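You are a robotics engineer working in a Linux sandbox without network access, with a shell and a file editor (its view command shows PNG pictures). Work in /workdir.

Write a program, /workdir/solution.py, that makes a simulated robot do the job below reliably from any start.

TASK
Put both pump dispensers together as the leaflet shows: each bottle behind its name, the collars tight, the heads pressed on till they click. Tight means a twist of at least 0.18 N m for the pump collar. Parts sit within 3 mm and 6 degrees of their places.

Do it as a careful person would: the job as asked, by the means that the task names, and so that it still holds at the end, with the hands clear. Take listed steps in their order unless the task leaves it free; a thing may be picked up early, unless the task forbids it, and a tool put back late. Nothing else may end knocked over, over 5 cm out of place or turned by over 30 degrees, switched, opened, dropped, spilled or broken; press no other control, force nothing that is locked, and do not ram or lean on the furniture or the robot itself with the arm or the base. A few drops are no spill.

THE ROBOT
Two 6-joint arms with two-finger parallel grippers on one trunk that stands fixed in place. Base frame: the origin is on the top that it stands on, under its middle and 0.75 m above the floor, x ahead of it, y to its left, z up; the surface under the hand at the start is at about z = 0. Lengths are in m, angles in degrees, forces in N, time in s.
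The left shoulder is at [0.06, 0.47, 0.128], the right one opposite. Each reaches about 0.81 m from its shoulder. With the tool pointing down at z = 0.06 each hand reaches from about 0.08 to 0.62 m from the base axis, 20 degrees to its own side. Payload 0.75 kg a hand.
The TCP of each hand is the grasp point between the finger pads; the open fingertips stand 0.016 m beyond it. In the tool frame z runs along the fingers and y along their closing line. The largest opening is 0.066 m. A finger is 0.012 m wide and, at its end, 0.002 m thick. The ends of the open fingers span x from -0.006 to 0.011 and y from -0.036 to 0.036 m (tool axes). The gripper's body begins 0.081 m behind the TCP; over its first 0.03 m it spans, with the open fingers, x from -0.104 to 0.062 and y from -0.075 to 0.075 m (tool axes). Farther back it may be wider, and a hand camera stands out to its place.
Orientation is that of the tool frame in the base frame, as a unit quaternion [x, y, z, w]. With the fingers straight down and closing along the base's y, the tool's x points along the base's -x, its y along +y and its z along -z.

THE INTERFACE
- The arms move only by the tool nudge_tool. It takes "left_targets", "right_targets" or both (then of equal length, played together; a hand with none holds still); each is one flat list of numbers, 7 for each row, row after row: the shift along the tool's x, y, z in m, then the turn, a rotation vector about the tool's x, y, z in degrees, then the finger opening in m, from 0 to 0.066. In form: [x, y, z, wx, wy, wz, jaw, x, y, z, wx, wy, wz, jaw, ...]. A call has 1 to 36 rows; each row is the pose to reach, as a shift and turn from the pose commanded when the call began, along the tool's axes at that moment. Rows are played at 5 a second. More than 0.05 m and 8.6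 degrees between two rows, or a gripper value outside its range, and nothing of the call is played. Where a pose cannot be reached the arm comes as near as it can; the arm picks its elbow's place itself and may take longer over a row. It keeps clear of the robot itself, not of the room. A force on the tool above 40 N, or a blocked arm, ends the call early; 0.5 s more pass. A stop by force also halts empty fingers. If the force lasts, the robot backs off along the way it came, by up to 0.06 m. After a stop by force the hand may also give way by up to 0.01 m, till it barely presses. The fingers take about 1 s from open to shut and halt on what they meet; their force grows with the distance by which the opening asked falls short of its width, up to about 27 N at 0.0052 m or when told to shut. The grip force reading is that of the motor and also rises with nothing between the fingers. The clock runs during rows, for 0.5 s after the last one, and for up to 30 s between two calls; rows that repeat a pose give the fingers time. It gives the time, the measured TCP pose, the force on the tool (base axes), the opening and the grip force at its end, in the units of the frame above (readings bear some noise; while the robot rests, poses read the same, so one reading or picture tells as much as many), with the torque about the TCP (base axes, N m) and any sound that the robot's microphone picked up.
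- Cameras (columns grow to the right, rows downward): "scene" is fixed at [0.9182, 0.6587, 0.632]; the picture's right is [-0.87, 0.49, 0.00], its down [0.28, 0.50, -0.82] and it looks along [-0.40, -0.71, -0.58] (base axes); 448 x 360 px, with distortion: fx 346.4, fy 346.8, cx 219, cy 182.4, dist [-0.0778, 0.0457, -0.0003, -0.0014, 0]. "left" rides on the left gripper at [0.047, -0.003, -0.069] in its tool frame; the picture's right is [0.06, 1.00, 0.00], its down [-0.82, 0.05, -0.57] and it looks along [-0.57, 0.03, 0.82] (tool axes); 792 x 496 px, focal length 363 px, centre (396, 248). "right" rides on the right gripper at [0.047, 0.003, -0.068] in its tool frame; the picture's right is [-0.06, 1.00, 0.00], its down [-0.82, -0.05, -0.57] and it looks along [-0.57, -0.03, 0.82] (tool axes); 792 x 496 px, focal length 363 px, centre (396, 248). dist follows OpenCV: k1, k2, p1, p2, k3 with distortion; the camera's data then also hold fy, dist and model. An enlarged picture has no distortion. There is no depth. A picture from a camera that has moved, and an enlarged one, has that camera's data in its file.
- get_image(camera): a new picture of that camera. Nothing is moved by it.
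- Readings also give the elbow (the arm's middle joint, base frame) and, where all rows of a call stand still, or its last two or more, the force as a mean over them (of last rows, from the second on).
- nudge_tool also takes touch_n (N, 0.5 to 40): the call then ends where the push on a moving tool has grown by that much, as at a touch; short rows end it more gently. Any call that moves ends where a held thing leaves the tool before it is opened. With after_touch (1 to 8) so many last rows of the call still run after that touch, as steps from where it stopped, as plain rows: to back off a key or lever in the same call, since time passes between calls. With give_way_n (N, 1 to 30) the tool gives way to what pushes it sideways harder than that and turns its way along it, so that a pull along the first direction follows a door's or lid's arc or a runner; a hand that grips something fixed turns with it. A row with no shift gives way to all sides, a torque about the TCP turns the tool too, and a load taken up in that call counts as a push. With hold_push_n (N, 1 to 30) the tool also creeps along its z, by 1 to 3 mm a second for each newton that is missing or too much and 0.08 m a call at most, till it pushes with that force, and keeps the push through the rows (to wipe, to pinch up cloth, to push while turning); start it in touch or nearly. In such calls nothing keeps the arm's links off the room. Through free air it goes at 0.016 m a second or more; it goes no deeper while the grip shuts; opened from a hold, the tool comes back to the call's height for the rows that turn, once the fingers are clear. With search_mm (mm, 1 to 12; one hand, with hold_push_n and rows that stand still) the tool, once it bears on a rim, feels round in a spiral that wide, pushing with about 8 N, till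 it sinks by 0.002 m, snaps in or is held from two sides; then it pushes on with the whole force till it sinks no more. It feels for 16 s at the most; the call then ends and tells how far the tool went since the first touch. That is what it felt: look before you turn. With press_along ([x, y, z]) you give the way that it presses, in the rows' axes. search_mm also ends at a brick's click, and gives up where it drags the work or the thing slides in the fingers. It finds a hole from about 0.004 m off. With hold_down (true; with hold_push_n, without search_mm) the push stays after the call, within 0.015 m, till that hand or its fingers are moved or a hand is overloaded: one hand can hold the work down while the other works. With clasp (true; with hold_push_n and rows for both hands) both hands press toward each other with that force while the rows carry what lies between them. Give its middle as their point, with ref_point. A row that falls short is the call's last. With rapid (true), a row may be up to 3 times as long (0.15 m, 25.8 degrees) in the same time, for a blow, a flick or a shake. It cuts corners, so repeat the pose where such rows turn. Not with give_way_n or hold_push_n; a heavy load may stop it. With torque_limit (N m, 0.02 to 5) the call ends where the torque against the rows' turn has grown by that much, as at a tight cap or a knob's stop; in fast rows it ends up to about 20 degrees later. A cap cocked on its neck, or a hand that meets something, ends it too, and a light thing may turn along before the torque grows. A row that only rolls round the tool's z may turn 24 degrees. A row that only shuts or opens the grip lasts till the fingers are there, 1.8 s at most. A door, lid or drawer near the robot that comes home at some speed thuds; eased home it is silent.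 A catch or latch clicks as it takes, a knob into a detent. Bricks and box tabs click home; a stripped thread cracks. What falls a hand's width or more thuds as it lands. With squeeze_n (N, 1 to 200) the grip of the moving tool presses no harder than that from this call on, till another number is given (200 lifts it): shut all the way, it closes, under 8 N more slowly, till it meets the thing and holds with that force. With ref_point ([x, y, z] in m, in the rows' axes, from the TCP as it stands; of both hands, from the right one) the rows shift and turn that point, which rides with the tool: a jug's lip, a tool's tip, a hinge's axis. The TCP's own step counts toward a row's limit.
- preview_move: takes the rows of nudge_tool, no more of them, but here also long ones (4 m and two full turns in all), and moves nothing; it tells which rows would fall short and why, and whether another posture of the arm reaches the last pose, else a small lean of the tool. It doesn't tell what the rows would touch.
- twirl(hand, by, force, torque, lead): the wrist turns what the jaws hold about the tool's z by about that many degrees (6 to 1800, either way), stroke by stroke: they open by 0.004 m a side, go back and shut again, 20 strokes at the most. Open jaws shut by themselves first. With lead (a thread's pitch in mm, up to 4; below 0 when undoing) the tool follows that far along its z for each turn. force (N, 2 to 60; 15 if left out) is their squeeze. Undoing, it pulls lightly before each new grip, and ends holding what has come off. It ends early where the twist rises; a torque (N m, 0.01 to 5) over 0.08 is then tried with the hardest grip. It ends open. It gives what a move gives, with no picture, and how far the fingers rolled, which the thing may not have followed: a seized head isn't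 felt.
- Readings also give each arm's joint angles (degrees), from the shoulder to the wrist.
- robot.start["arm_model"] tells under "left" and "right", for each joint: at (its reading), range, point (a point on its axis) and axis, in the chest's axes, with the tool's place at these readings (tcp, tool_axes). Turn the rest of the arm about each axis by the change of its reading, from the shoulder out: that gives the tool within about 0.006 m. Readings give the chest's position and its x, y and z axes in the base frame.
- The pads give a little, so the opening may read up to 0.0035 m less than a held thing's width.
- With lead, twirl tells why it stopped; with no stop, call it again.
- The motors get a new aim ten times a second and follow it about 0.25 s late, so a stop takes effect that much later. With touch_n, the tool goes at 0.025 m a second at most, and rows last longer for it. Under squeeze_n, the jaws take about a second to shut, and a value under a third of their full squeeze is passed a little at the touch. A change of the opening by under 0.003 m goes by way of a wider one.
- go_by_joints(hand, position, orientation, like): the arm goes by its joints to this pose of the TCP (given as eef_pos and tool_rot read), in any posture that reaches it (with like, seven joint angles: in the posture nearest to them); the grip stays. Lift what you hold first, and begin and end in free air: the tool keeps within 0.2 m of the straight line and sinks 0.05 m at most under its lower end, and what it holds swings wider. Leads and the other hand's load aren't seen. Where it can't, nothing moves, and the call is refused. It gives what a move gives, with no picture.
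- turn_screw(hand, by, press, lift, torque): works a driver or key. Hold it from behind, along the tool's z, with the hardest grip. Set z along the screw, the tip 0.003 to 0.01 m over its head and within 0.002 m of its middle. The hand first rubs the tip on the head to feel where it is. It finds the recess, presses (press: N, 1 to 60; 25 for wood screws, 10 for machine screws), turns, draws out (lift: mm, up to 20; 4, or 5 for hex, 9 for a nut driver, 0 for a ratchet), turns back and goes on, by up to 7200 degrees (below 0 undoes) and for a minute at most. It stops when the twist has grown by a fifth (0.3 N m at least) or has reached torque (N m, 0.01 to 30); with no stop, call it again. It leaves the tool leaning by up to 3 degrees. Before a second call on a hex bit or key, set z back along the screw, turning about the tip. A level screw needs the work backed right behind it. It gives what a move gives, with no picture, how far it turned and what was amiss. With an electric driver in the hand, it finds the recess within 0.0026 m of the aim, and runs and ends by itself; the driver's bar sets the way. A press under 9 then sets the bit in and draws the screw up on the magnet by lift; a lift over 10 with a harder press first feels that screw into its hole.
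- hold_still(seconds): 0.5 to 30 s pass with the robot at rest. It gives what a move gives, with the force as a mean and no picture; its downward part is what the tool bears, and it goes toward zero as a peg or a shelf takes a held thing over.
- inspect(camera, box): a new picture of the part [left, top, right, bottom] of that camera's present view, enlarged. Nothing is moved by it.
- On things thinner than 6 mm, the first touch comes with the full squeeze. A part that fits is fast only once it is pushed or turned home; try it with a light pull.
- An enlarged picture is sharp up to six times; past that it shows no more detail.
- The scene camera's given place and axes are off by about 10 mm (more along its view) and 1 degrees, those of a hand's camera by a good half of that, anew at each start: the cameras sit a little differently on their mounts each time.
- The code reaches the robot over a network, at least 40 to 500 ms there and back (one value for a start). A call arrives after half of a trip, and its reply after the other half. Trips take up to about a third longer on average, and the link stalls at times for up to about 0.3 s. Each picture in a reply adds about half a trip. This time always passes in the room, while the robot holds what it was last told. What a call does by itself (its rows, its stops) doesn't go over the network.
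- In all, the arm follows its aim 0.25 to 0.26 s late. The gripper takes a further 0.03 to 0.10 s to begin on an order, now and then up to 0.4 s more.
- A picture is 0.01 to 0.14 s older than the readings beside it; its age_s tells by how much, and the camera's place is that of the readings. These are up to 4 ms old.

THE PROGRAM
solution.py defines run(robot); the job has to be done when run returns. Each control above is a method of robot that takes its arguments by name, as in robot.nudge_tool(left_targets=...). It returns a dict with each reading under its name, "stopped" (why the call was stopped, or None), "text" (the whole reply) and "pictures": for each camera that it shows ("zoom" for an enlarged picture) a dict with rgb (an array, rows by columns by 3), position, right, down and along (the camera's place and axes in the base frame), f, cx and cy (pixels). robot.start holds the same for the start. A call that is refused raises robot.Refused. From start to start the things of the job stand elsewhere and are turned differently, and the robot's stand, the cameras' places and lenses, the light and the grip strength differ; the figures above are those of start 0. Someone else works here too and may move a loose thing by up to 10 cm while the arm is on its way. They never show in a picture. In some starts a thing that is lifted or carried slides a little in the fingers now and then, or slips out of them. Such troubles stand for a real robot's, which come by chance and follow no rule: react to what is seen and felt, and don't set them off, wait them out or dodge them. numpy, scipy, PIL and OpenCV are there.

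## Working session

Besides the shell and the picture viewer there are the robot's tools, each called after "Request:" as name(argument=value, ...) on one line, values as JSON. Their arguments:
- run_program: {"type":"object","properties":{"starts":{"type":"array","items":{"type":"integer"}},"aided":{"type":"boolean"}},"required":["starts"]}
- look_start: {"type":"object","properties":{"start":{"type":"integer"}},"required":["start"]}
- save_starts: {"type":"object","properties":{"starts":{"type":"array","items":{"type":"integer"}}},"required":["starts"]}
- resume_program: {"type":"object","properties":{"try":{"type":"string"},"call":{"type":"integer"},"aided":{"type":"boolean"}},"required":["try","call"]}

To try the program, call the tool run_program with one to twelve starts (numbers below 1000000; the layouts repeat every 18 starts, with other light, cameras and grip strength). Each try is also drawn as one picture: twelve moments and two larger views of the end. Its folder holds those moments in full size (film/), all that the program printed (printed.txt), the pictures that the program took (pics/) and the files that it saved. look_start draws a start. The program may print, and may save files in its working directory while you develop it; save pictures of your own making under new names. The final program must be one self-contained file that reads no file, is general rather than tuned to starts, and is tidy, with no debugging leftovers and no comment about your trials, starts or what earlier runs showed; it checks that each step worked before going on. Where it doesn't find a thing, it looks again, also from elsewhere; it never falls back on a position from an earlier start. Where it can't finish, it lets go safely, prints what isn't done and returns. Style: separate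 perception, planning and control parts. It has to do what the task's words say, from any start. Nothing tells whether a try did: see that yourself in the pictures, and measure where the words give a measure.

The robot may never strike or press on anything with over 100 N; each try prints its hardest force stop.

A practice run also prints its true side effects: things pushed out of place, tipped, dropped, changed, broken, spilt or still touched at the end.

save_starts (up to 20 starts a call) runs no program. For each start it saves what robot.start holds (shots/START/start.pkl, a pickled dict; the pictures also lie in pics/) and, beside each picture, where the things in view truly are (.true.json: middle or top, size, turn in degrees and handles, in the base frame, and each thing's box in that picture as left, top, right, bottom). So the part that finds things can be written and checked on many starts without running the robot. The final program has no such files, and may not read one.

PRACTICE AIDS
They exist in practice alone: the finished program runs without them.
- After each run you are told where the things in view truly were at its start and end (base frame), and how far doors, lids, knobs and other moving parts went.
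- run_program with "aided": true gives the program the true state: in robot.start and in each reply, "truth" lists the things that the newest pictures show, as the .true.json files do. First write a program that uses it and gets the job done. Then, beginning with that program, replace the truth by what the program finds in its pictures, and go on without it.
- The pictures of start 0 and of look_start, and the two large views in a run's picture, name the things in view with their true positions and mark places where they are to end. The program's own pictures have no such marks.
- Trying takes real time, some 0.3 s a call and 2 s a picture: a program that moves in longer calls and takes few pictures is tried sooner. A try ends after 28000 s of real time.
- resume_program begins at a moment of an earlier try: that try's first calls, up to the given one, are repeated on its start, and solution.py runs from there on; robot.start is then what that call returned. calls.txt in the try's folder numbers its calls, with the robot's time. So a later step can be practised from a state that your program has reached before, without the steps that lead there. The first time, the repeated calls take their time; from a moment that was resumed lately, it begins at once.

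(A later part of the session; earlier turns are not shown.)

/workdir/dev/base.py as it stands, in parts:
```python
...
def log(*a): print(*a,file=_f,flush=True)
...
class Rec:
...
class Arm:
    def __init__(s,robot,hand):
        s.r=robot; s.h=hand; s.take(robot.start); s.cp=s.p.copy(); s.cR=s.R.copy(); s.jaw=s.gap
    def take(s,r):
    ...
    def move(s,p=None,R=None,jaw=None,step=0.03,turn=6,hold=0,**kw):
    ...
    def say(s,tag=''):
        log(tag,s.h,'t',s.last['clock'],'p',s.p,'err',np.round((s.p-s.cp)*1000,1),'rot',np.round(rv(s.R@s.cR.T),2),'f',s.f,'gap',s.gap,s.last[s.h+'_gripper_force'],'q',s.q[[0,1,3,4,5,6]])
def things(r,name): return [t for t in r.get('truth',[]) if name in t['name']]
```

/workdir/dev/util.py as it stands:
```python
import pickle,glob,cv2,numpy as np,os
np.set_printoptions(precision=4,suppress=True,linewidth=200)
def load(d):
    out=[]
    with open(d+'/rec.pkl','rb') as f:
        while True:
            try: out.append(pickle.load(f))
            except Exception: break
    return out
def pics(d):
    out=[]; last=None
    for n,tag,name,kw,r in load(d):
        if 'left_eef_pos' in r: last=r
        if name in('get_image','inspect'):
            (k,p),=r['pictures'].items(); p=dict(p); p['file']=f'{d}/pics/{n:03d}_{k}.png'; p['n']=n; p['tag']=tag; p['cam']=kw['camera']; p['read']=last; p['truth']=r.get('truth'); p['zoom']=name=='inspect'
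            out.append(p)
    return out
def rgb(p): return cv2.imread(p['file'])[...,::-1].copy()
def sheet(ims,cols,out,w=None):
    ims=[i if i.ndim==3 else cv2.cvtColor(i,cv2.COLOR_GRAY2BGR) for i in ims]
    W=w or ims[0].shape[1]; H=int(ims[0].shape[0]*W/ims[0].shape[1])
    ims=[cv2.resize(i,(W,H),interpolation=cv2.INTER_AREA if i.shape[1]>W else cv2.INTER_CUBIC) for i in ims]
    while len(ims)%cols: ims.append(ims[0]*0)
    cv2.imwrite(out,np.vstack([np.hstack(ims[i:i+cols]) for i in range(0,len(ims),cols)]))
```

View /tmp/a.png

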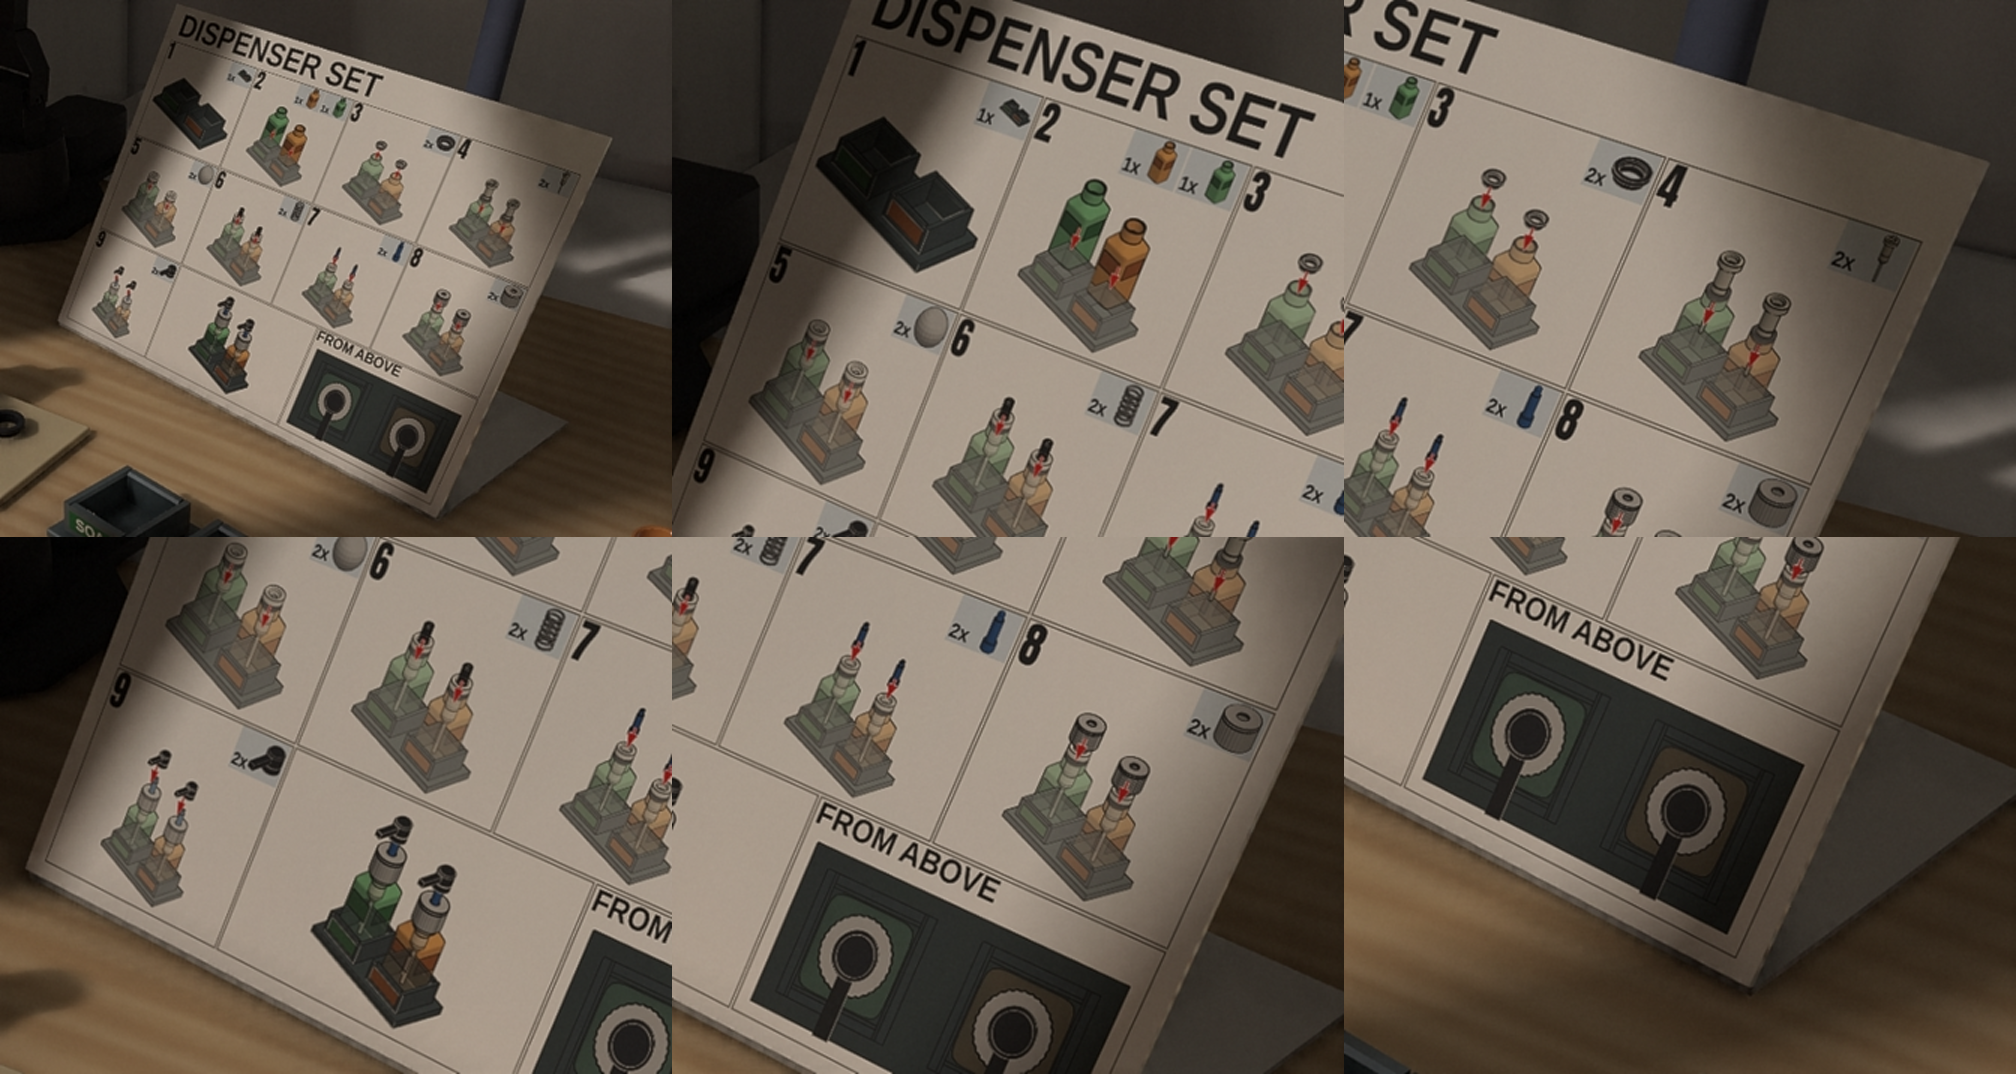

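```bash
cd /workdir/dev; rm /tmp/a.png; head -12 ../runs/004_start10/calls.txt; python3 - <<'E'
s=open('util.py').read()
s=s.replace("    out=[]; last=None\n","    out=[]; last=None; files=sorted((f for f in glob.glob(d+'/pics/*.png') if not os.path.basename(f).startswith('000_')),key=lambda f:int(os.path.basename(f).split('_')[0]))\n").replace("f'{d}/pics/{n:03d}_{k}.png'","files[len(out)] if len(out)<len(files) else None")
open('util.py','w').write(s)
from util import *
P=pics('../runs/004_start10')
L=[p for p in P if p['tag'].startswith('left')]
sheet([cv2.imread(p['file']) for p in L],3,'/tmp/a.png',660)
E
```

```text
1 1.3 s nudge_tool
2 3.0 s go_by_joints
3 3.2 s get_image
4 4.8 s nudge_tool
5 6.0 s go_by_joints
6 6.2 s get_image
7 8.3 s nudge_tool
8 8.5 s get_image
9 10.3 s nudge_tool
10 10.6 s get_image
11 12.3 s nudge_tool
12 12.5 s get_image
```

View /tmp/a.png

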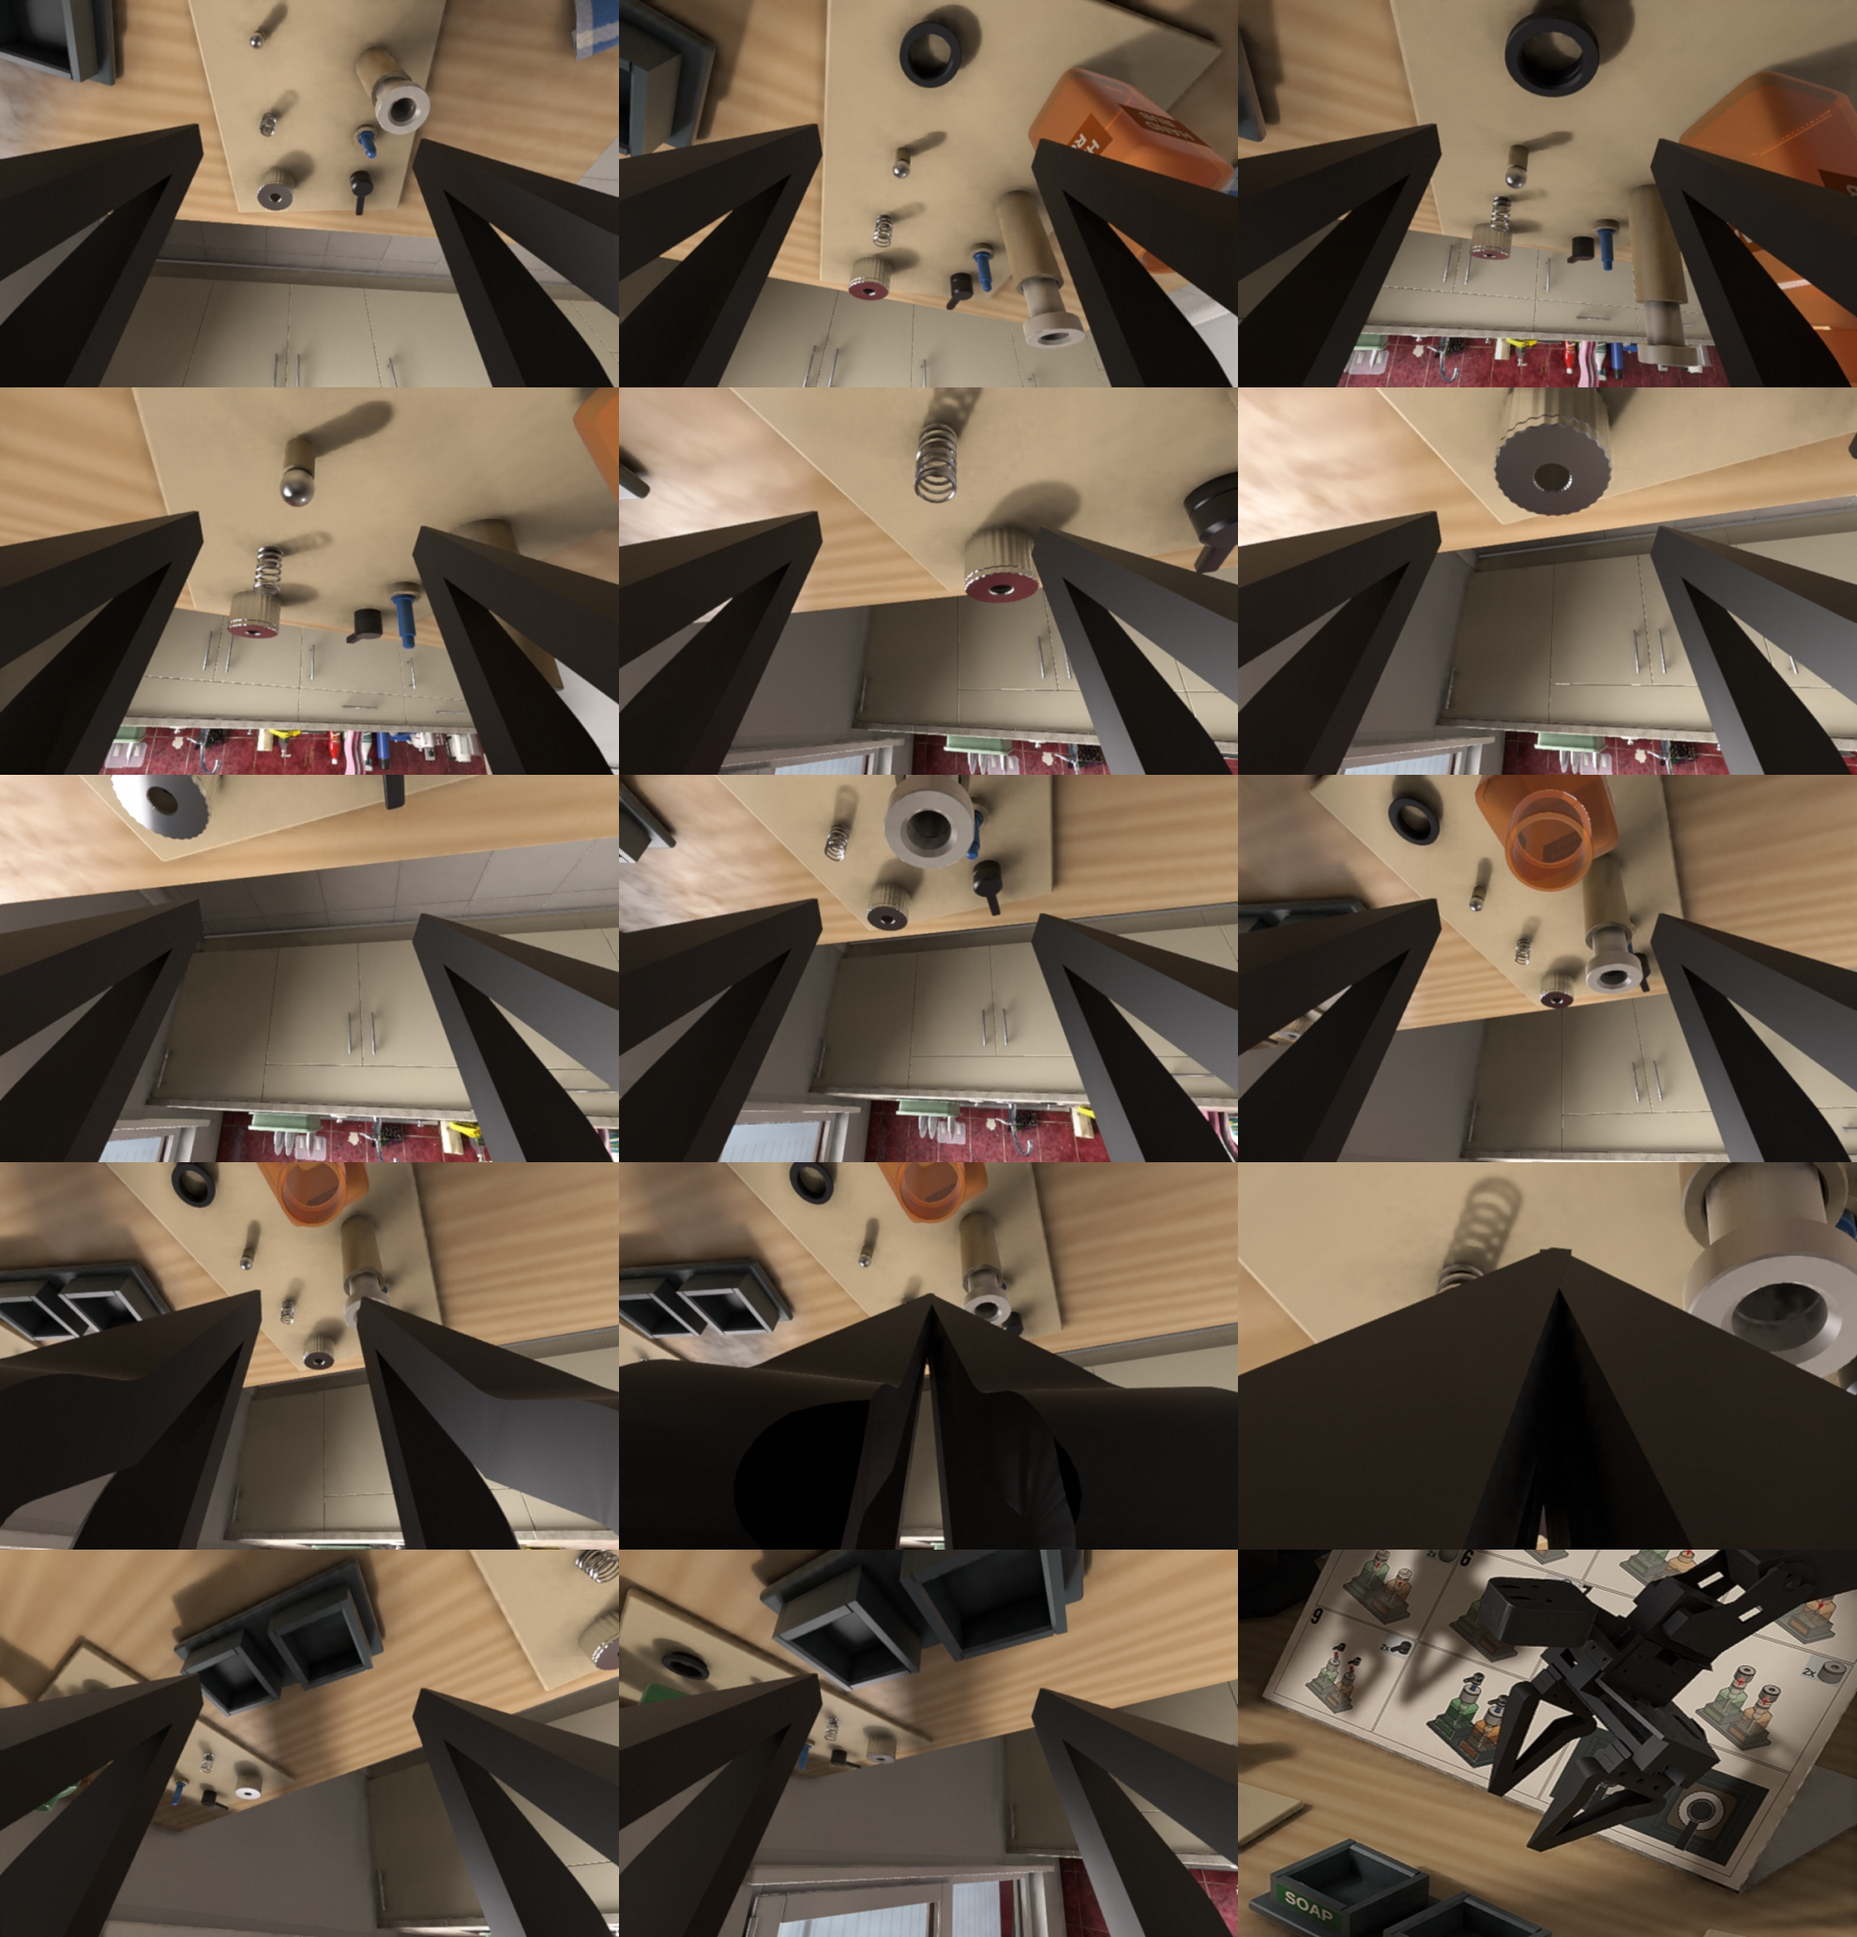

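```bash
cd /workdir/dev; cat > kin.py <<'E'
import numpy as np
from scipy.spatial.transform import Rotation as Rot
SH={'left':np.array([0.06,0.47,0.128]),'right':np.array([0.06,-0.47,0.128])}
SG={'left':np.array([-1,1,1,-1,1,-1.]),'right':np.ones(6)}
def rz(a):
    c,s=np.cos(np.radians(a)),np.sin(np.radians(a)); return np.array([[c,-s,0],[s,c,0],[0,0,1]])
def ry(a):
    c,s=np.cos(np.radians(a)),np.sin(np.radians(a)); return np.array([[c,0,s],[0,1,0],[-s,0,c]])
def chain(h,q):
    R1=rz(q[0]); R2=R1@ry(q[1]); e=SH[h]+R2@[0.05955,0,0.3]; R3=R2@ry(q[2]); w=e+R3[:,2]*0.3
    R4=R3@rz(q[3]); R5=R4@ry(q[4]); R6=R5@rz(q[5])
    return w+R6[:,2]*0.1998,R6,np.array([SH[h],SH[h],e,w,w,w]),np.array([R1[:,2],R2[:,1],R3[:,1],R4[:,2],R5[:,1],R6[:,2]])
def fk(h,q): return chain(h,q)[:2]
def ik(h,p,R):
    w=p-R[:,2]*0.1998-SH[h]; q1=np.degrees(np.arctan2(w[1],w[0])); r=np.hypot(w[0],w[1]); d=np.hypot(r,w[2]); a=np.hypot(0.05955,0.3); b=0.3; o=np.degrees(np.arctan2(0.05955,0.3))
    q3=np.degrees(np.arccos(np.clip((d*d-a*a-b*b)/(2*a*b),-1,1)))+o
    q2=np.degrees(np.arctan2(r,w[2])-np.arccos(np.clip((d*d+a*a-b*b)/(2*a*d),-1,1)))-o
    M=(rz(q1)@ry(q2+q3)).T@R
    return np.array([q1,q2,q3,*np.degrees([np.arctan2(M[1,2],M[0,2]),np.arccos(M[2,2]),np.arctan2(M[2,1],-M[2,0])])])
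def tool_R(head,tilt): return rz(head)@ry(180-tilt)
def readq(r,h): return np.array(r[h+'_joint angles'])[[0,1,3,4,5,6]]*SG[h]
def readpose(r,h): return np.array(r[h+'_eef_pos']),Rot.from_quat(r[h+'_tool_rot']).as_matrix()
E
python3 - <<'E'
from kin import *
import re
np.set_printoptions(precision=2,suppress=True,linewidth=200)
p=np.array([0.47,-0.06,0.16]); R=tool_R(45,30); i=0
for l in open('../runs/003_start10/printed.txt'):
    if not l.startswith('ax'): continue
    ax=int(l[2]); p[ax]+=int(l.split()[1])*0.001
    a=[np.array(x.split(),float) for x in re.findall(r'\[(.*?)\]',l)]
    q=a[-1]; qc=ik('right',p,R); i+=1
    if i<=40 and i%2==0 or i>40 and i%3==0: print(l[:6],'cmd',qc,'q-qc',q-qc,'fk-p',(fk('right',q)[0]-a[0])*1000)
E
```

```text
ax0 1  cmd [44.83 25.74 71.79  0.11 52.47 -0.21] q-qc [ 0.17  0.66  0.51 -0.01  0.33  0.21] fk-p [ 0.35 -0.26  0.07]
ax0 1  cmd [44.66 26.05 71.3   0.21 52.66 -0.42] q-qc [ 0.14  0.65  0.8  -0.01  0.24  0.22] fk-p [ 0.28 -0.19 -0.56]
ax0 1  cmd [44.5  26.35 70.8   0.31 52.85 -0.63] q-qc [ 0.2   0.65  0.8  -0.01  0.25  0.23] fk-p [ 0.21 -0.21  0.19]
ax0 1  cmd [44.33 26.66 70.3   0.42 53.04 -0.83] q-qc [ 0.27  0.74  0.7  -0.02  0.26  0.33] fk-p [0.12 0.15 0.2 ]
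ax0 1  cmd [44.17 26.97 69.79  0.52 53.24 -1.03] q-qc [ 0.33  0.73  0.81 -0.02  0.26  0.33] fk-p [-0.43  0.05 -0.45]
ax0 -1 cmd [44.33 26.66 70.3   0.42 53.04 -0.83] q-qc [0.07 1.04 0.2  0.08 0.46 0.03] fk-p [ 0.15 -0.31  0.53]
ax0 -1 cmd [44.5  26.35 70.8   0.31 52.85 -0.63] q-qc [-0.1   1.35 -0.1   0.19  0.55 -0.17] fk-p [ 0.33 -0.23  0.53]
ax0 -1 cmd [44.66 26.05 71.3   0.21 52.66 -0.42] q-qc [-0.26  1.65 -0.    0.29  0.54 -0.38] fk-p [-0.19 -0.23 -0.23]
ax0 -1 cmd [44.83 25.74 71.79  0.11 52.47 -0.21] q-qc [-0.23  1.96 -0.09  0.19  0.53 -0.19] fk-p [ 0.2   0.35 -0.22]
ax0 -1 cmd [45.   25.44 72.28  0.   52.28  0.  ] q-qc [-0.3   2.16 -0.08  0.2   0.52 -0.2 ] fk-p [-0.   -0.11 -0.38]
ax1 1  cmd [45.17 25.74 71.79 -0.11 52.47  0.21] q-qc [-0.27  1.86  0.41  0.21  0.33 -0.21] fk-p [-0.13  0.33 -0.58]
ax1 1  cmd [45.34 26.05 71.3  -0.21 52.66  0.42] q-qc [-0.34  1.45  0.8   0.21  0.24 -0.32] fk-p [-0.    0.2   0.45]
ax1 1  cmd [45.5  26.35 70.8  -0.31 52.85  0.63] q-qc [-0.4   1.15  0.7   0.21  0.25 -0.33] fk-p [ 0.21 -0.05  0.3 ]
ax1 1  cmd [45.67 26.66 70.3  -0.42 53.04  0.83] q-qc [-0.37  0.84  0.9   0.22  0.26 -0.23] fk-p [ 0.06 -0.42  0.02]
ax1 1  cmd [45.83 26.97 69.79 -0.52 53.24  1.03] q-qc [-0.43  0.53  0.91  0.22  0.26 -0.33] fk-p [ 0.36 -0.38  0.2 ]
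ax1 -1 cmd [45.67 26.66 70.3  -0.42 53.04  0.83] q-qc [-0.27  0.94  0.4   0.12  0.36 -0.13] fk-p [ 0.39 -0.43 -0.75]
ax1 -1 cmd [45.5  26.35 70.8  -0.31 52.85  0.63] q-qc [-0.    1.25  0.1   0.01  0.45  0.07] fk-p [-0.45  0.15 -0.55]
ax1 -1 cmd [45.34 26.05 71.3  -0.21 52.66  0.42] q-qc [ 0.06  1.55 -0.    0.01  0.44  0.28] fk-p [ 0.52 -0.23 -0.55]
ax1 -1 cmd [45.17 25.74 71.79 -0.11 52.47  0.21] q-qc [ 0.23  1.76 -0.19  0.01  0.53  0.39] fk-p [ 0.19 -0.06  0.78]
ax1 -1 cmd [45.   25.44 72.28  0.   52.28  0.  ] q-qc [ 0.2   2.06  0.02 -0.    0.52  0.2 ] fk-p [-0.08  0.18 -0.04]
ax2 1  cmd [45.   25.38 71.98  0.   52.63 -0.  ] q-qc [ 0.1   2.12  0.32 -0.    0.27  0.2 ] fk-p [ 0.42 -0.35 -0.4 ]
ax2 1  cmd [45.   25.3  71.54  0.   53.16  0.  ] q-qc [ 0.1   2.    0.76 -0.    0.24  0.2 ] fk-p [ 0.1  -0.08  0.22]
ax2 1  cmd [45.   25.23 71.08  0.   53.69  0.  ] q-qc [0.1  1.97 0.92 0.1  0.21 0.2 ] fk-p [0.03 0.05 0.26]
ax2 -1 cmd [45.   25.21 70.92  0.   53.87 -0.  ] q-qc [0.1  1.99 0.78 0.1  0.33 0.2 ] fk-p [-0.1  -0.07 -0.79]
ax2 -1 cmd [45.   25.28 71.38  0.   53.34 -0.  ] q-qc [0.1  1.82 0.32 0.1  0.56 0.2 ] fk-p [-0.46  0.17 -0.51]
ax2 -1 cmd [45.   25.36 71.84  0.   52.81  0.  ] q-qc [ 0.1   1.64 -0.14  0.1   0.59  0.1 ] fk-p [-0.29  0.44  0.61]
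ax2 -1 cmd [45.   25.44 72.28  0.   52.28  0.  ] q-qc [0.1  1.56 0.02 0.1  0.62 0.1 ] fk-p [-0.25  0.47 -0.15]
```

```bash
cd /workdir; sed -i 's/s.jaw=s.gap$/s.jaw=min(0.066,s.gap)/' dev/base.py; cat > dev/e3.py <<'E'
def zooms(robot,h,names,side=1):
    robot.tag='full'; r=robot.get_image(camera=h)
    for t in r['truth']:
        if 'box' in t and any(n in t['name'] for n in names) and (t['centre'][1]*side>0.1 or 'holder' in t['name']):
            l,tp,rt,b=t['box']; cx,cy=(l+rt)/2,(tp+b)/2; hh=max(42,(b-tp)*0.75,(rt-l)*0.4); w=hh*1.597
            cx=np.clip(cx,w,792-w); cy=np.clip(cy,hh,496-hh)
            robot.tag=t['name']; robot.inspect(camera=h,box=[int(cx-w),int(cy-hh),int(cx+w),int(cy+hh)])
def run(robot):
    robot=Rec(robot); T=robot.start
    h='left'; sg=-1; a=Arm(robot,h); b=Arm(robot,'right')
    b.move([0.42,-0.3,0.26],step=0.04)
    bo=things(T,'hand rub')[0]; c=np.array(bo['centre']); yaw=np.radians(bo['yaw']-90); Y=np.degrees(yaw)
    u=np.array([np.cos(yaw),np.sin(yaw),0]); v=np.array([-u[1],u[0],0])*sg; c[2]=0
    a.move(c-0.02*u+0.07*v+[0,0,0.19],tool_R(Y,3),hold=2)
    zooms(robot,h,['seal','ball','spring','piston','collar','head','barrel','bottle'])
    a.move(c-0.03*u+0.11*v+[0,0,0.12],tool_R(Y,30))
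    a.move(c-0.04*u+0.11*v+[0,0,0.045],tool_R(Y,35),hold=2)
    zooms(robot,h,['seal','ball','spring','piston','collar','head','barrel'])
    a.move(a.cp+[0,0,0.07])
    a.move(c+0.1*u+0.16*v+[0,0,0.1],tool_R(Y+35,30))
    a.move(c+0.1*u+0.15*v+[0,0,0.05],tool_R(Y+40,35),hold=2)
    zooms(robot,h,['spring','piston','collar','head','barrel'])
    a.move(a.cp+[0,0,0.08])
    a.move(c-0.03*u+0.07*v+[0,0,0.12],tool_R(Y+55,30),hold=2)
    zooms(robot,h,['bottle','barrel'])
    a.move(a.cp+[0,0,0.08])
    a.move(c+0.16*u+0.04*v+[0,0,0.18],tool_R(Y-15,5))
    a.move(c+0.16*u+0.04*v+[0,0,0.11],tool_R(Y-15,8),hold=2)
    zooms(robot,h,['piston','collar','head','spring'])
    a.move(a.cp+[-0.03,0,0.08])
    H=np.array(things(T,'holder')[0]['centre']); H[2]=0
    for d,hd,tl in (([-0.06,0.06,0.15],-45,8),([-0.05,0.03,0.11],-15,20),([-0.02,0.05,0.11],-80,20),([-0.06,0.07,0.08],-45,25)):
        a.move(H+d,tool_R(hd,tl),hold=2); zooms(robot,h,['holder'])
    for j in (0.05,0.03,0.012,0.0):
        a.move(jaw=j,hold=1); robot.tag='jaw'; robot.get_image(camera=h)
    a.move(H+[-0.06,0.07,0.04],tool_R(-30,30)); a.say()
    for i in range(8):
        r=a.move(a.cp+[0.006,-0.0015,0],step=0.002); a.say('push')
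        if r['stopped']: break
    a.move(a.cp+[-0.02,0,0.08]); r=robot.get_image(camera='scene'); log(things(r,'holder'))
E
cat dev/base.py dev/e3.py > solution.py
```

```text
(no output)
```

Request:
run_program(starts=[10], aided=true)

```text
start 10: the program ran to its end; ended at 60 s after 45 calls; force stops 0; side effects: none; picture: runs/005_start10/film.png
truly, at the start (base frame, m): dispenser holder middle [0.506, -0.009, 0.019], turned 76.0 degrees; soap bottle middle [0.436, -0.311, 0.06], turned 88.0 degrees; neck seal middle [0.431, -0.21, 0.013], turned -92.0 degrees; pump barrel middle [0.521, -0.314, 0.062], turned -92.0 degrees; valve ball middle [0.501, -0.213, 0.027], turned -92.0 degrees; pump spring middle [0.576, -0.216, 0.021], turned -92.0 degrees; pump piston middle [0.591, -0.317, 0.03], turned -92.0 degrees; hand rub bottle middle [0.437, 0.296, 0.06], turned 98.0 degrees; neck seal middle [0.441, 0.195, 0.013], turned -82.0 degrees; pump barrel middle [0.522, 0.307, 0.062], turned -82.0 degrees; valve ball middle [0.511, 0.205, 0.027], turned -82.0 degrees; pump spring middle [0.585, 0.215, 0.021], turned -82.0 degrees; pump piston middle [0.591, 0.317, 0.03], turned -82.0 degrees; pump collar middle [0.657, -0.22, 0.022], turned -92.0 degrees; pump head middle [0.665, -0.32, 0.019], turned 88.0 degrees; pump collar middle [0.666, 0.226, 0.022], turned -82.0 degrees
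truly, at the end (base frame, m): dispenser holder middle [0.512, -0.011, 0.019], turned 73.0 degrees; soap bottle middle [0.436, -0.311, 0.06], turned 88.0 degrees; neck seal middle [0.431, -0.21, 0.013], turned -92.0 degrees; pump barrel middle [0.521, -0.314, 0.062], turned -92.0 degrees; valve ball middle [0.501, -0.213, 0.027], turned -92.0 degrees; pump spring middle [0.576, -0.216, 0.021], turned -92.0 degrees; pump piston middle [0.591, -0.317, 0.03], turned -92.0 degrees; hand rub bottle middle [0.437, 0.296, 0.06], turned 98.0 degrees; neck seal middle [0.441, 0.195, 0.013], turned -82.0 degrees; pump barrel middle [0.522, 0.307, 0.062], turned -82.0 degrees; pump spring middle [0.585, 0.215, 0.021], turned -82.0 degrees; pump piston middle [0.591, 0.317, 0.03], turned -82.0 degrees; pump collar middle [0.657, -0.22, 0.022], turned -92.0 degrees; pump head middle [0.665, -0.32, 0.019], turned 88.0 degrees; pump collar middle [0.666, 0.226, 0.022], turned -82.0 degrees; pump head middle [0.664, 0.327, 0.019], turned 98.0 degrees
```

```bash
cd /workdir; d=$(ls -d runs/* | tail -1); cut -c1-250 $d/log.txt; cd dev; python3 - <<'E'
from util import *
P=pics('../runs/005_start10')
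print([(i,p['tag'],round(p['f'])) for i,p in enumerate(P)])
ims=[]
for i,p in enumerate(P[:-1]):
    im=cv2.imread(p['file'])[::-1,::-1].copy(); cv2.putText(im,str(i),(10,60),0,2,(0,255,255),3); ims.append(im)
sheet(ims,7,'/tmp/a.png',280)
E
```

```text
   >> ['left hand out of reach, approached as far as the arm can: row 13 (row 13: the arm is stretched; short by 0.007 m and 2.0 degrees)']
 left t 46.2 p [0.4523 0.0533 0.0441] err [ 6.3 -7.7  4.1] rot [-0.   -0.94  2.28] f [ 0.9 -0.9  3. ] gap 0.0 25.5 q [ 50.8  32.   84.9 -20.5  36.3  36.6]
push left t 47.7 p [0.4527 0.053  0.0377] err [ 0.7 -6.5 -2.3] rot [ 0.35 -0.69  2.1 ] f [-7.1  7.2  0.1] gap 0.0 25.8 q [ 50.8  32.9  84.5 -20.3  36.2  36.4]
push left t 49.3 p [0.4584 0.0514 0.0373] err [ 0.4 -6.6 -2.7] rot [ 0.22 -0.65  2.18] f [-6.8  7.2  0. ] gap 0.0 25.3 q [ 50.4  33.7  83.1 -19.7  36.6  35.5]
push left t 50.8 p [0.4643 0.0501 0.0367] err [ 0.3 -6.4 -3.3] rot [ 0.38 -0.58  2.09] f [-6.   7.5  0.1] gap 0.0 26.1 q [ 50.   34.6  81.5 -19.1  37.2  34.5]
push left t 52.4 p [0.4712 0.0493 0.0362] err [ 1.2 -5.7 -3.8] rot [ 0.36 -0.55  2.23] f [-7.4  7.6  0.3] gap 0.0 25.6 q [ 49.4  35.5  79.9 -18.5  37.7  33.4]
push left t 53.9 p [0.4758 0.0475 0.0363] err [-0.2 -6.  -3.7] rot [ 0.39 -0.44  2.22] f [-8.7  8.3  0.5] gap 0.0 25.9 q [ 49.1  36.4  78.3 -17.8  38.4  32.4]
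push left t 55.5 p [0.4759 0.0437 0.0328] err [-6.1 -8.3 -7.2] rot [0.68 0.2  1.77] f [-12.5   9.5  -0.3] gap 0.0 25.5 q [ 49.3  37.5  76.8 -16.9  39.4  31.5]
push left t 57.0 p [0.4782 0.0391 0.0328] err [ -9.8 -11.4  -7.2] rot [0.68 0.28 1.39] f [-12.1  10.8   1.3] gap 0.0 25.8 q [ 49.3  38.4  75.1 -16.2  40.   30.5]
push left t 58.6 p [0.482  0.0352 0.0319] err [-12.  -13.8  -8.1] rot [0.74 0.27 1.17] f [-13.9  10.6   0.9] gap 0.0 25.7 q [ 49.2  39.5  73.2 -15.8  40.8  29.7]
[{'name': 'dispenser holder', 'centre': [0.512, -0.011, 0.019], 'size': [0.18, 0.085, 0.038], 'yaw': 73.0, 'tilt': 0, 'foot_top_z': [0.0, 0.038]}]
[(0, 'full', 363), (1, 'full', 363), (2, 'full', 363), (3, 'full', 363), (4, 'full', 363), (5, 'full', 363), (6, 'full', 363), (7, 'full', 363), (8, 'full', 363), (9, 'jaw', 363), (10, 'jaw', 363), (11, 'jaw', 363), (12, 'jaw', 363), (13, 'jaw', 343)]
```

View /tmp/a.png

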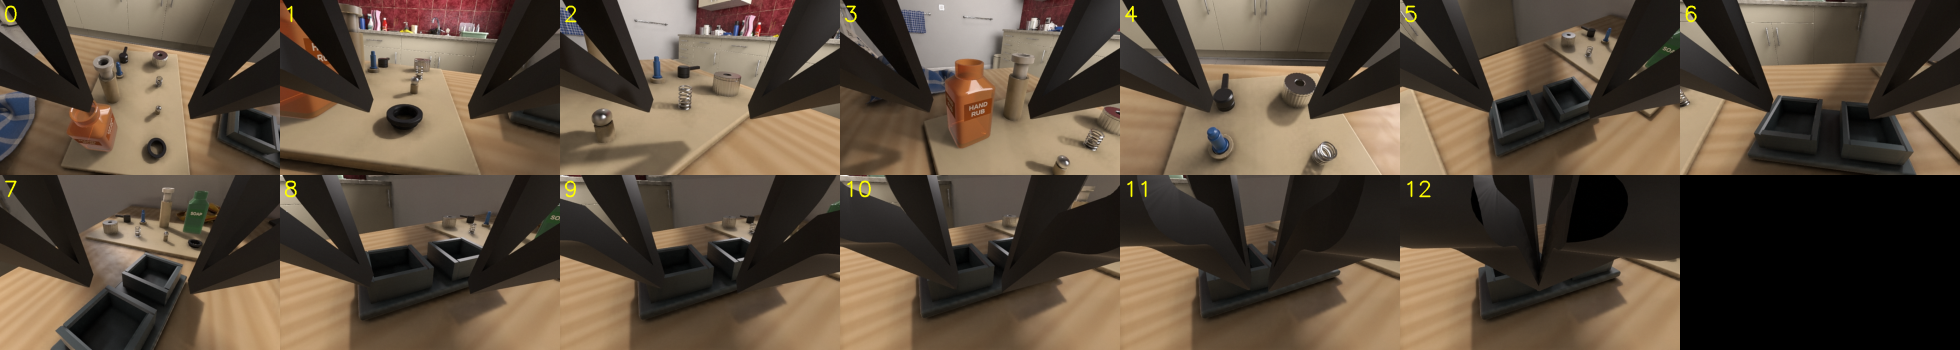

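```bash
cd /workdir/dev; python3 - <<'E'
from util import *
P=pics('../runs/005_start10')
print(P[1]['truth'][8:10], len(P[1]['truth']))
E
ls ../runs/005_start10/pics | head -12
```

```text
[{'name': 'neck seal', 'centre': [0.441, 0.195, 0.013], 'size': [0.032, 0.032, 0.01], 'yaw': -82.0, 'tilt': 0, 'foot_top_z': [0.008, 0.018]}, {'name': 'pump barrel', 'centre': [0.522, 0.307, 0.062], 'size': [0.032, 0.03, 0.107], 'yaw': -82.0, 'tilt': 0, 'foot_top_z': [0.008, 0.115]}] 16
000_left.json
000_left.png
000_right.json
000_right.png
000_scene.json
000_scene.png
003_left.json
003_left.png
007_left.json
007_left.png
012_left.json
012_left.png
```

```bash
cd /workdir; cat > dev/e3.py <<'E'
def zooms(robot,h,names,side=1):
    robot.tag='full'; r=robot.get_image(camera=h); c=r['pictures'][h]
    for t in r['truth']:
        if 'size' in t and any(n in t['name'] for n in names) and (t['centre'][1]*side>0.1 or 'holder' in t['name']):
            d=np.array(t['centre'])-c['position']; z=d@c['along']
            cx,cy=396+363*(d@c['right'])/z,248+363*(d@c['down'])/z+15; hh=min(240,max(42,max(t['size'])*363/z*0.5+22)); w=hh*1.597
            if 'barrel' in t['name']: cy+=hh*0.4; hh*=0.6; w*=0.6
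            if 'holder' in t['name']: hh*=0.6; w*=0.6
            cx=np.clip(cx,w,792-w); cy=np.clip(cy,hh,496-hh)
            robot.tag=t['name']; robot.inspect(camera=h,box=[int(cx-w),int(cy-hh),int(cx+w),int(cy+hh)])
def run(robot):
    robot=Rec(robot); T=robot.start
    h='left'; sg=-1; a=Arm(robot,h); b=Arm(robot,'right')
    b.move([0.42,-0.3,0.26],step=0.04)
    bo=things(T,'hand rub')[0]; c=np.array(bo['centre']); yaw=np.radians(bo['yaw']-90); Y=np.degrees(yaw)
    u=np.array([np.cos(yaw),np.sin(yaw),0]); v=np.array([-u[1],u[0],0])*sg; c[2]=0
    a.move(c-0.02*u+0.07*v+[0,0,0.19],tool_R(Y,3),hold=2)
    zooms(robot,h,['seal','barrel'])
    a.move(c-0.03*u+0.11*v+[0,0,0.12],tool_R(Y,30))
    a.move(c-0.04*u+0.11*v+[0,0,0.035],tool_R(Y+8,38),hold=2)
    zooms(robot,h,['seal','ball','piston'])
    a.move(a.cp+[0,0,0.07])
    a.move(c+0.1*u+0.16*v+[0,0,0.1],tool_R(Y+25,30))
    a.move(c+0.1*u+0.15*v+[0,0,0.05],tool_R(Y+35,35),hold=2)
    zooms(robot,h,['spring','piston','collar','head','ball'])
    a.move(a.cp+[0,0,0.08])
    a.move(c-0.03*u+0.07*v+[0,0,0.12],tool_R(Y+55,30),hold=2)
    zooms(robot,h,['bottle','barrel'])
    a.move(a.cp+[0,0,0.08])
    a.move(c+0.14*u+0.04*v+[0,0,0.18],tool_R(Y-15,10))
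    a.move(c+0.16*u+0.04*v+[0,0,0.11],tool_R(Y-15,10),hold=2)
    zooms(robot,h,['piston','collar','head','spring'])
    a.move(a.cp+[-0.04,0,0.08])
    H=np.array(things(T,'holder')[0]['centre']); H[2]=0
    for d,hd,tl in (([-0.03,0.03,0.13],-45,15),([-0.05,0.03,0.11],-15,20),([-0.02,0.09,0.11],-80,20)):
        a.move(H+d,tool_R(hd,tl),hold=2); zooms(robot,h,['holder'])
E
cat dev/base.py dev/e3.py > solution.py
```

```text
(no output)
```

Request:
run_program(starts=[11], aided=true)

```text
start 11: the program ran to its end; ended at 40 s after 41 calls; force stops 0; side effects: none; picture: runs/006_start11/film.png
truly, at the start (base frame, m): dispenser holder middle [0.522, -0.065, 0.019], turned 88.0 degrees; soap bottle middle [0.449, -0.347, 0.06], turned 90.0 degrees; neck seal middle [0.439, -0.247, 0.013], turned -90.0 degrees; pump barrel middle [0.534, -0.347, 0.062], turned -90.0 degrees; valve ball middle [0.509, -0.247, 0.027], turned -90.0 degrees; pump spring middle [0.584, -0.247, 0.021], turned -90.0 degrees; pump piston middle [0.604, -0.347, 0.03], turned -90.0 degrees; hand rub bottle middle [0.417, 0.293, 0.06], turned 90.0 degrees; neck seal middle [0.407, 0.193, 0.013], turned -90.0 degrees; pump barrel middle [0.502, 0.293, 0.062], turned -90.0 degrees; valve ball middle [0.477, 0.193, 0.027], turned -90.0 degrees; pump spring middle [0.552, 0.193, 0.021], turned -90.0 degrees; pump piston middle [0.572, 0.293, 0.03], turned -90.0 degrees; pump collar middle [0.666, -0.247, 0.022], turned -90.0 degrees; pump head middle [0.678, -0.347, 0.019], turned 90.0 degrees; pump collar middle [0.634, 0.193, 0.022], turned -90.0 degrees
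truly, at the end (base frame, m): dispenser holder middle [0.522, -0.065, 0.019], turned 88.0 degrees; soap bottle middle [0.449, -0.347, 0.06], turned 90.0 degrees; neck seal middle [0.439, -0.247, 0.013], turned -90.0 degrees; pump barrel middle [0.534, -0.347, 0.062], turned -90.0 degrees; valve ball middle [0.509, -0.247, 0.027], turned -90.0 degrees; pump spring middle [0.584, -0.247, 0.021], turned -90.0 degrees; pump piston middle [0.604, -0.347, 0.03], turned -90.0 degrees; hand rub bottle middle [0.417, 0.293, 0.06], turned 90.0 degrees; neck seal middle [0.407, 0.193, 0.013], turned -90.0 degrees; pump barrel middle [0.502, 0.293, 0.062], turned -90.0 degrees; pump spring middle [0.552, 0.193, 0.021], turned -90.0 degrees; pump piston middle [0.572, 0.293, 0.03], turned -90.0 degrees; pump collar middle [0.666, -0.247, 0.022], turned -90.0 degrees; pump head middle [0.678, -0.347, 0.019], turned 90.0 degrees; pump collar middle [0.634, 0.193, 0.022], turned -90.0 degrees; pump head middle [0.646, 0.293, 0.019], turned 90.0 degrees
```

```bash
cd /workdir; d=$(ls -d runs/* | tail -1); cut -c1-250 $d/log.txt; cd dev; python3 - <<'E'
from util import *
P=pics('../runs/006_start11')
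print([(i,p['tag'],round(p['f'])) for i,p in enumerate(P)])
ims=[]
for i,p in enumerate(P):
  if p['zoom']:
    im=cv2.imread(p['file'])[::-1,::-1].copy(); cv2.putText(im,str(i),(10,60),0,2,(0,255,255),3); ims.append(im)
sheet(ims,4,'/tmp/a.png',480)
E
```

```text
   >> ['left hand out of reach, approached as far as the arm can: row 8 (row 8: the arm is stretched; short by 0.028 m and 3.0 degrees)']
[(0, 'full', 363), (1, 'neck seal', 1876), (2, 'pump barrel', 1498), (3, 'full', 363), (4, 'neck seal', 1267), (5, 'valve ball', 2144), (6, 'pump piston', 1801), (7, 'full', 363), (8, 'valve ball', 1936), (9, 'pump spring', 1712), (10, 'pump piston', 1526), (11, 'pump collar', 1563), (12, 'full', 363), (13, 'hand rub bottle', 690), (14, 'pump barrel', 1334), (15, 'full', 363), (16, 'pump spring', 1652), (17, 'pump piston', 1093), (18, 'pump collar', 1506), (19, 'full', 363), (20, 'dispenser holder', 907), (21, 'full', 363), (22, 'dispenser holder', 723), (23, 'full', 363), (24, 'dispenser holder', 1085)]
```

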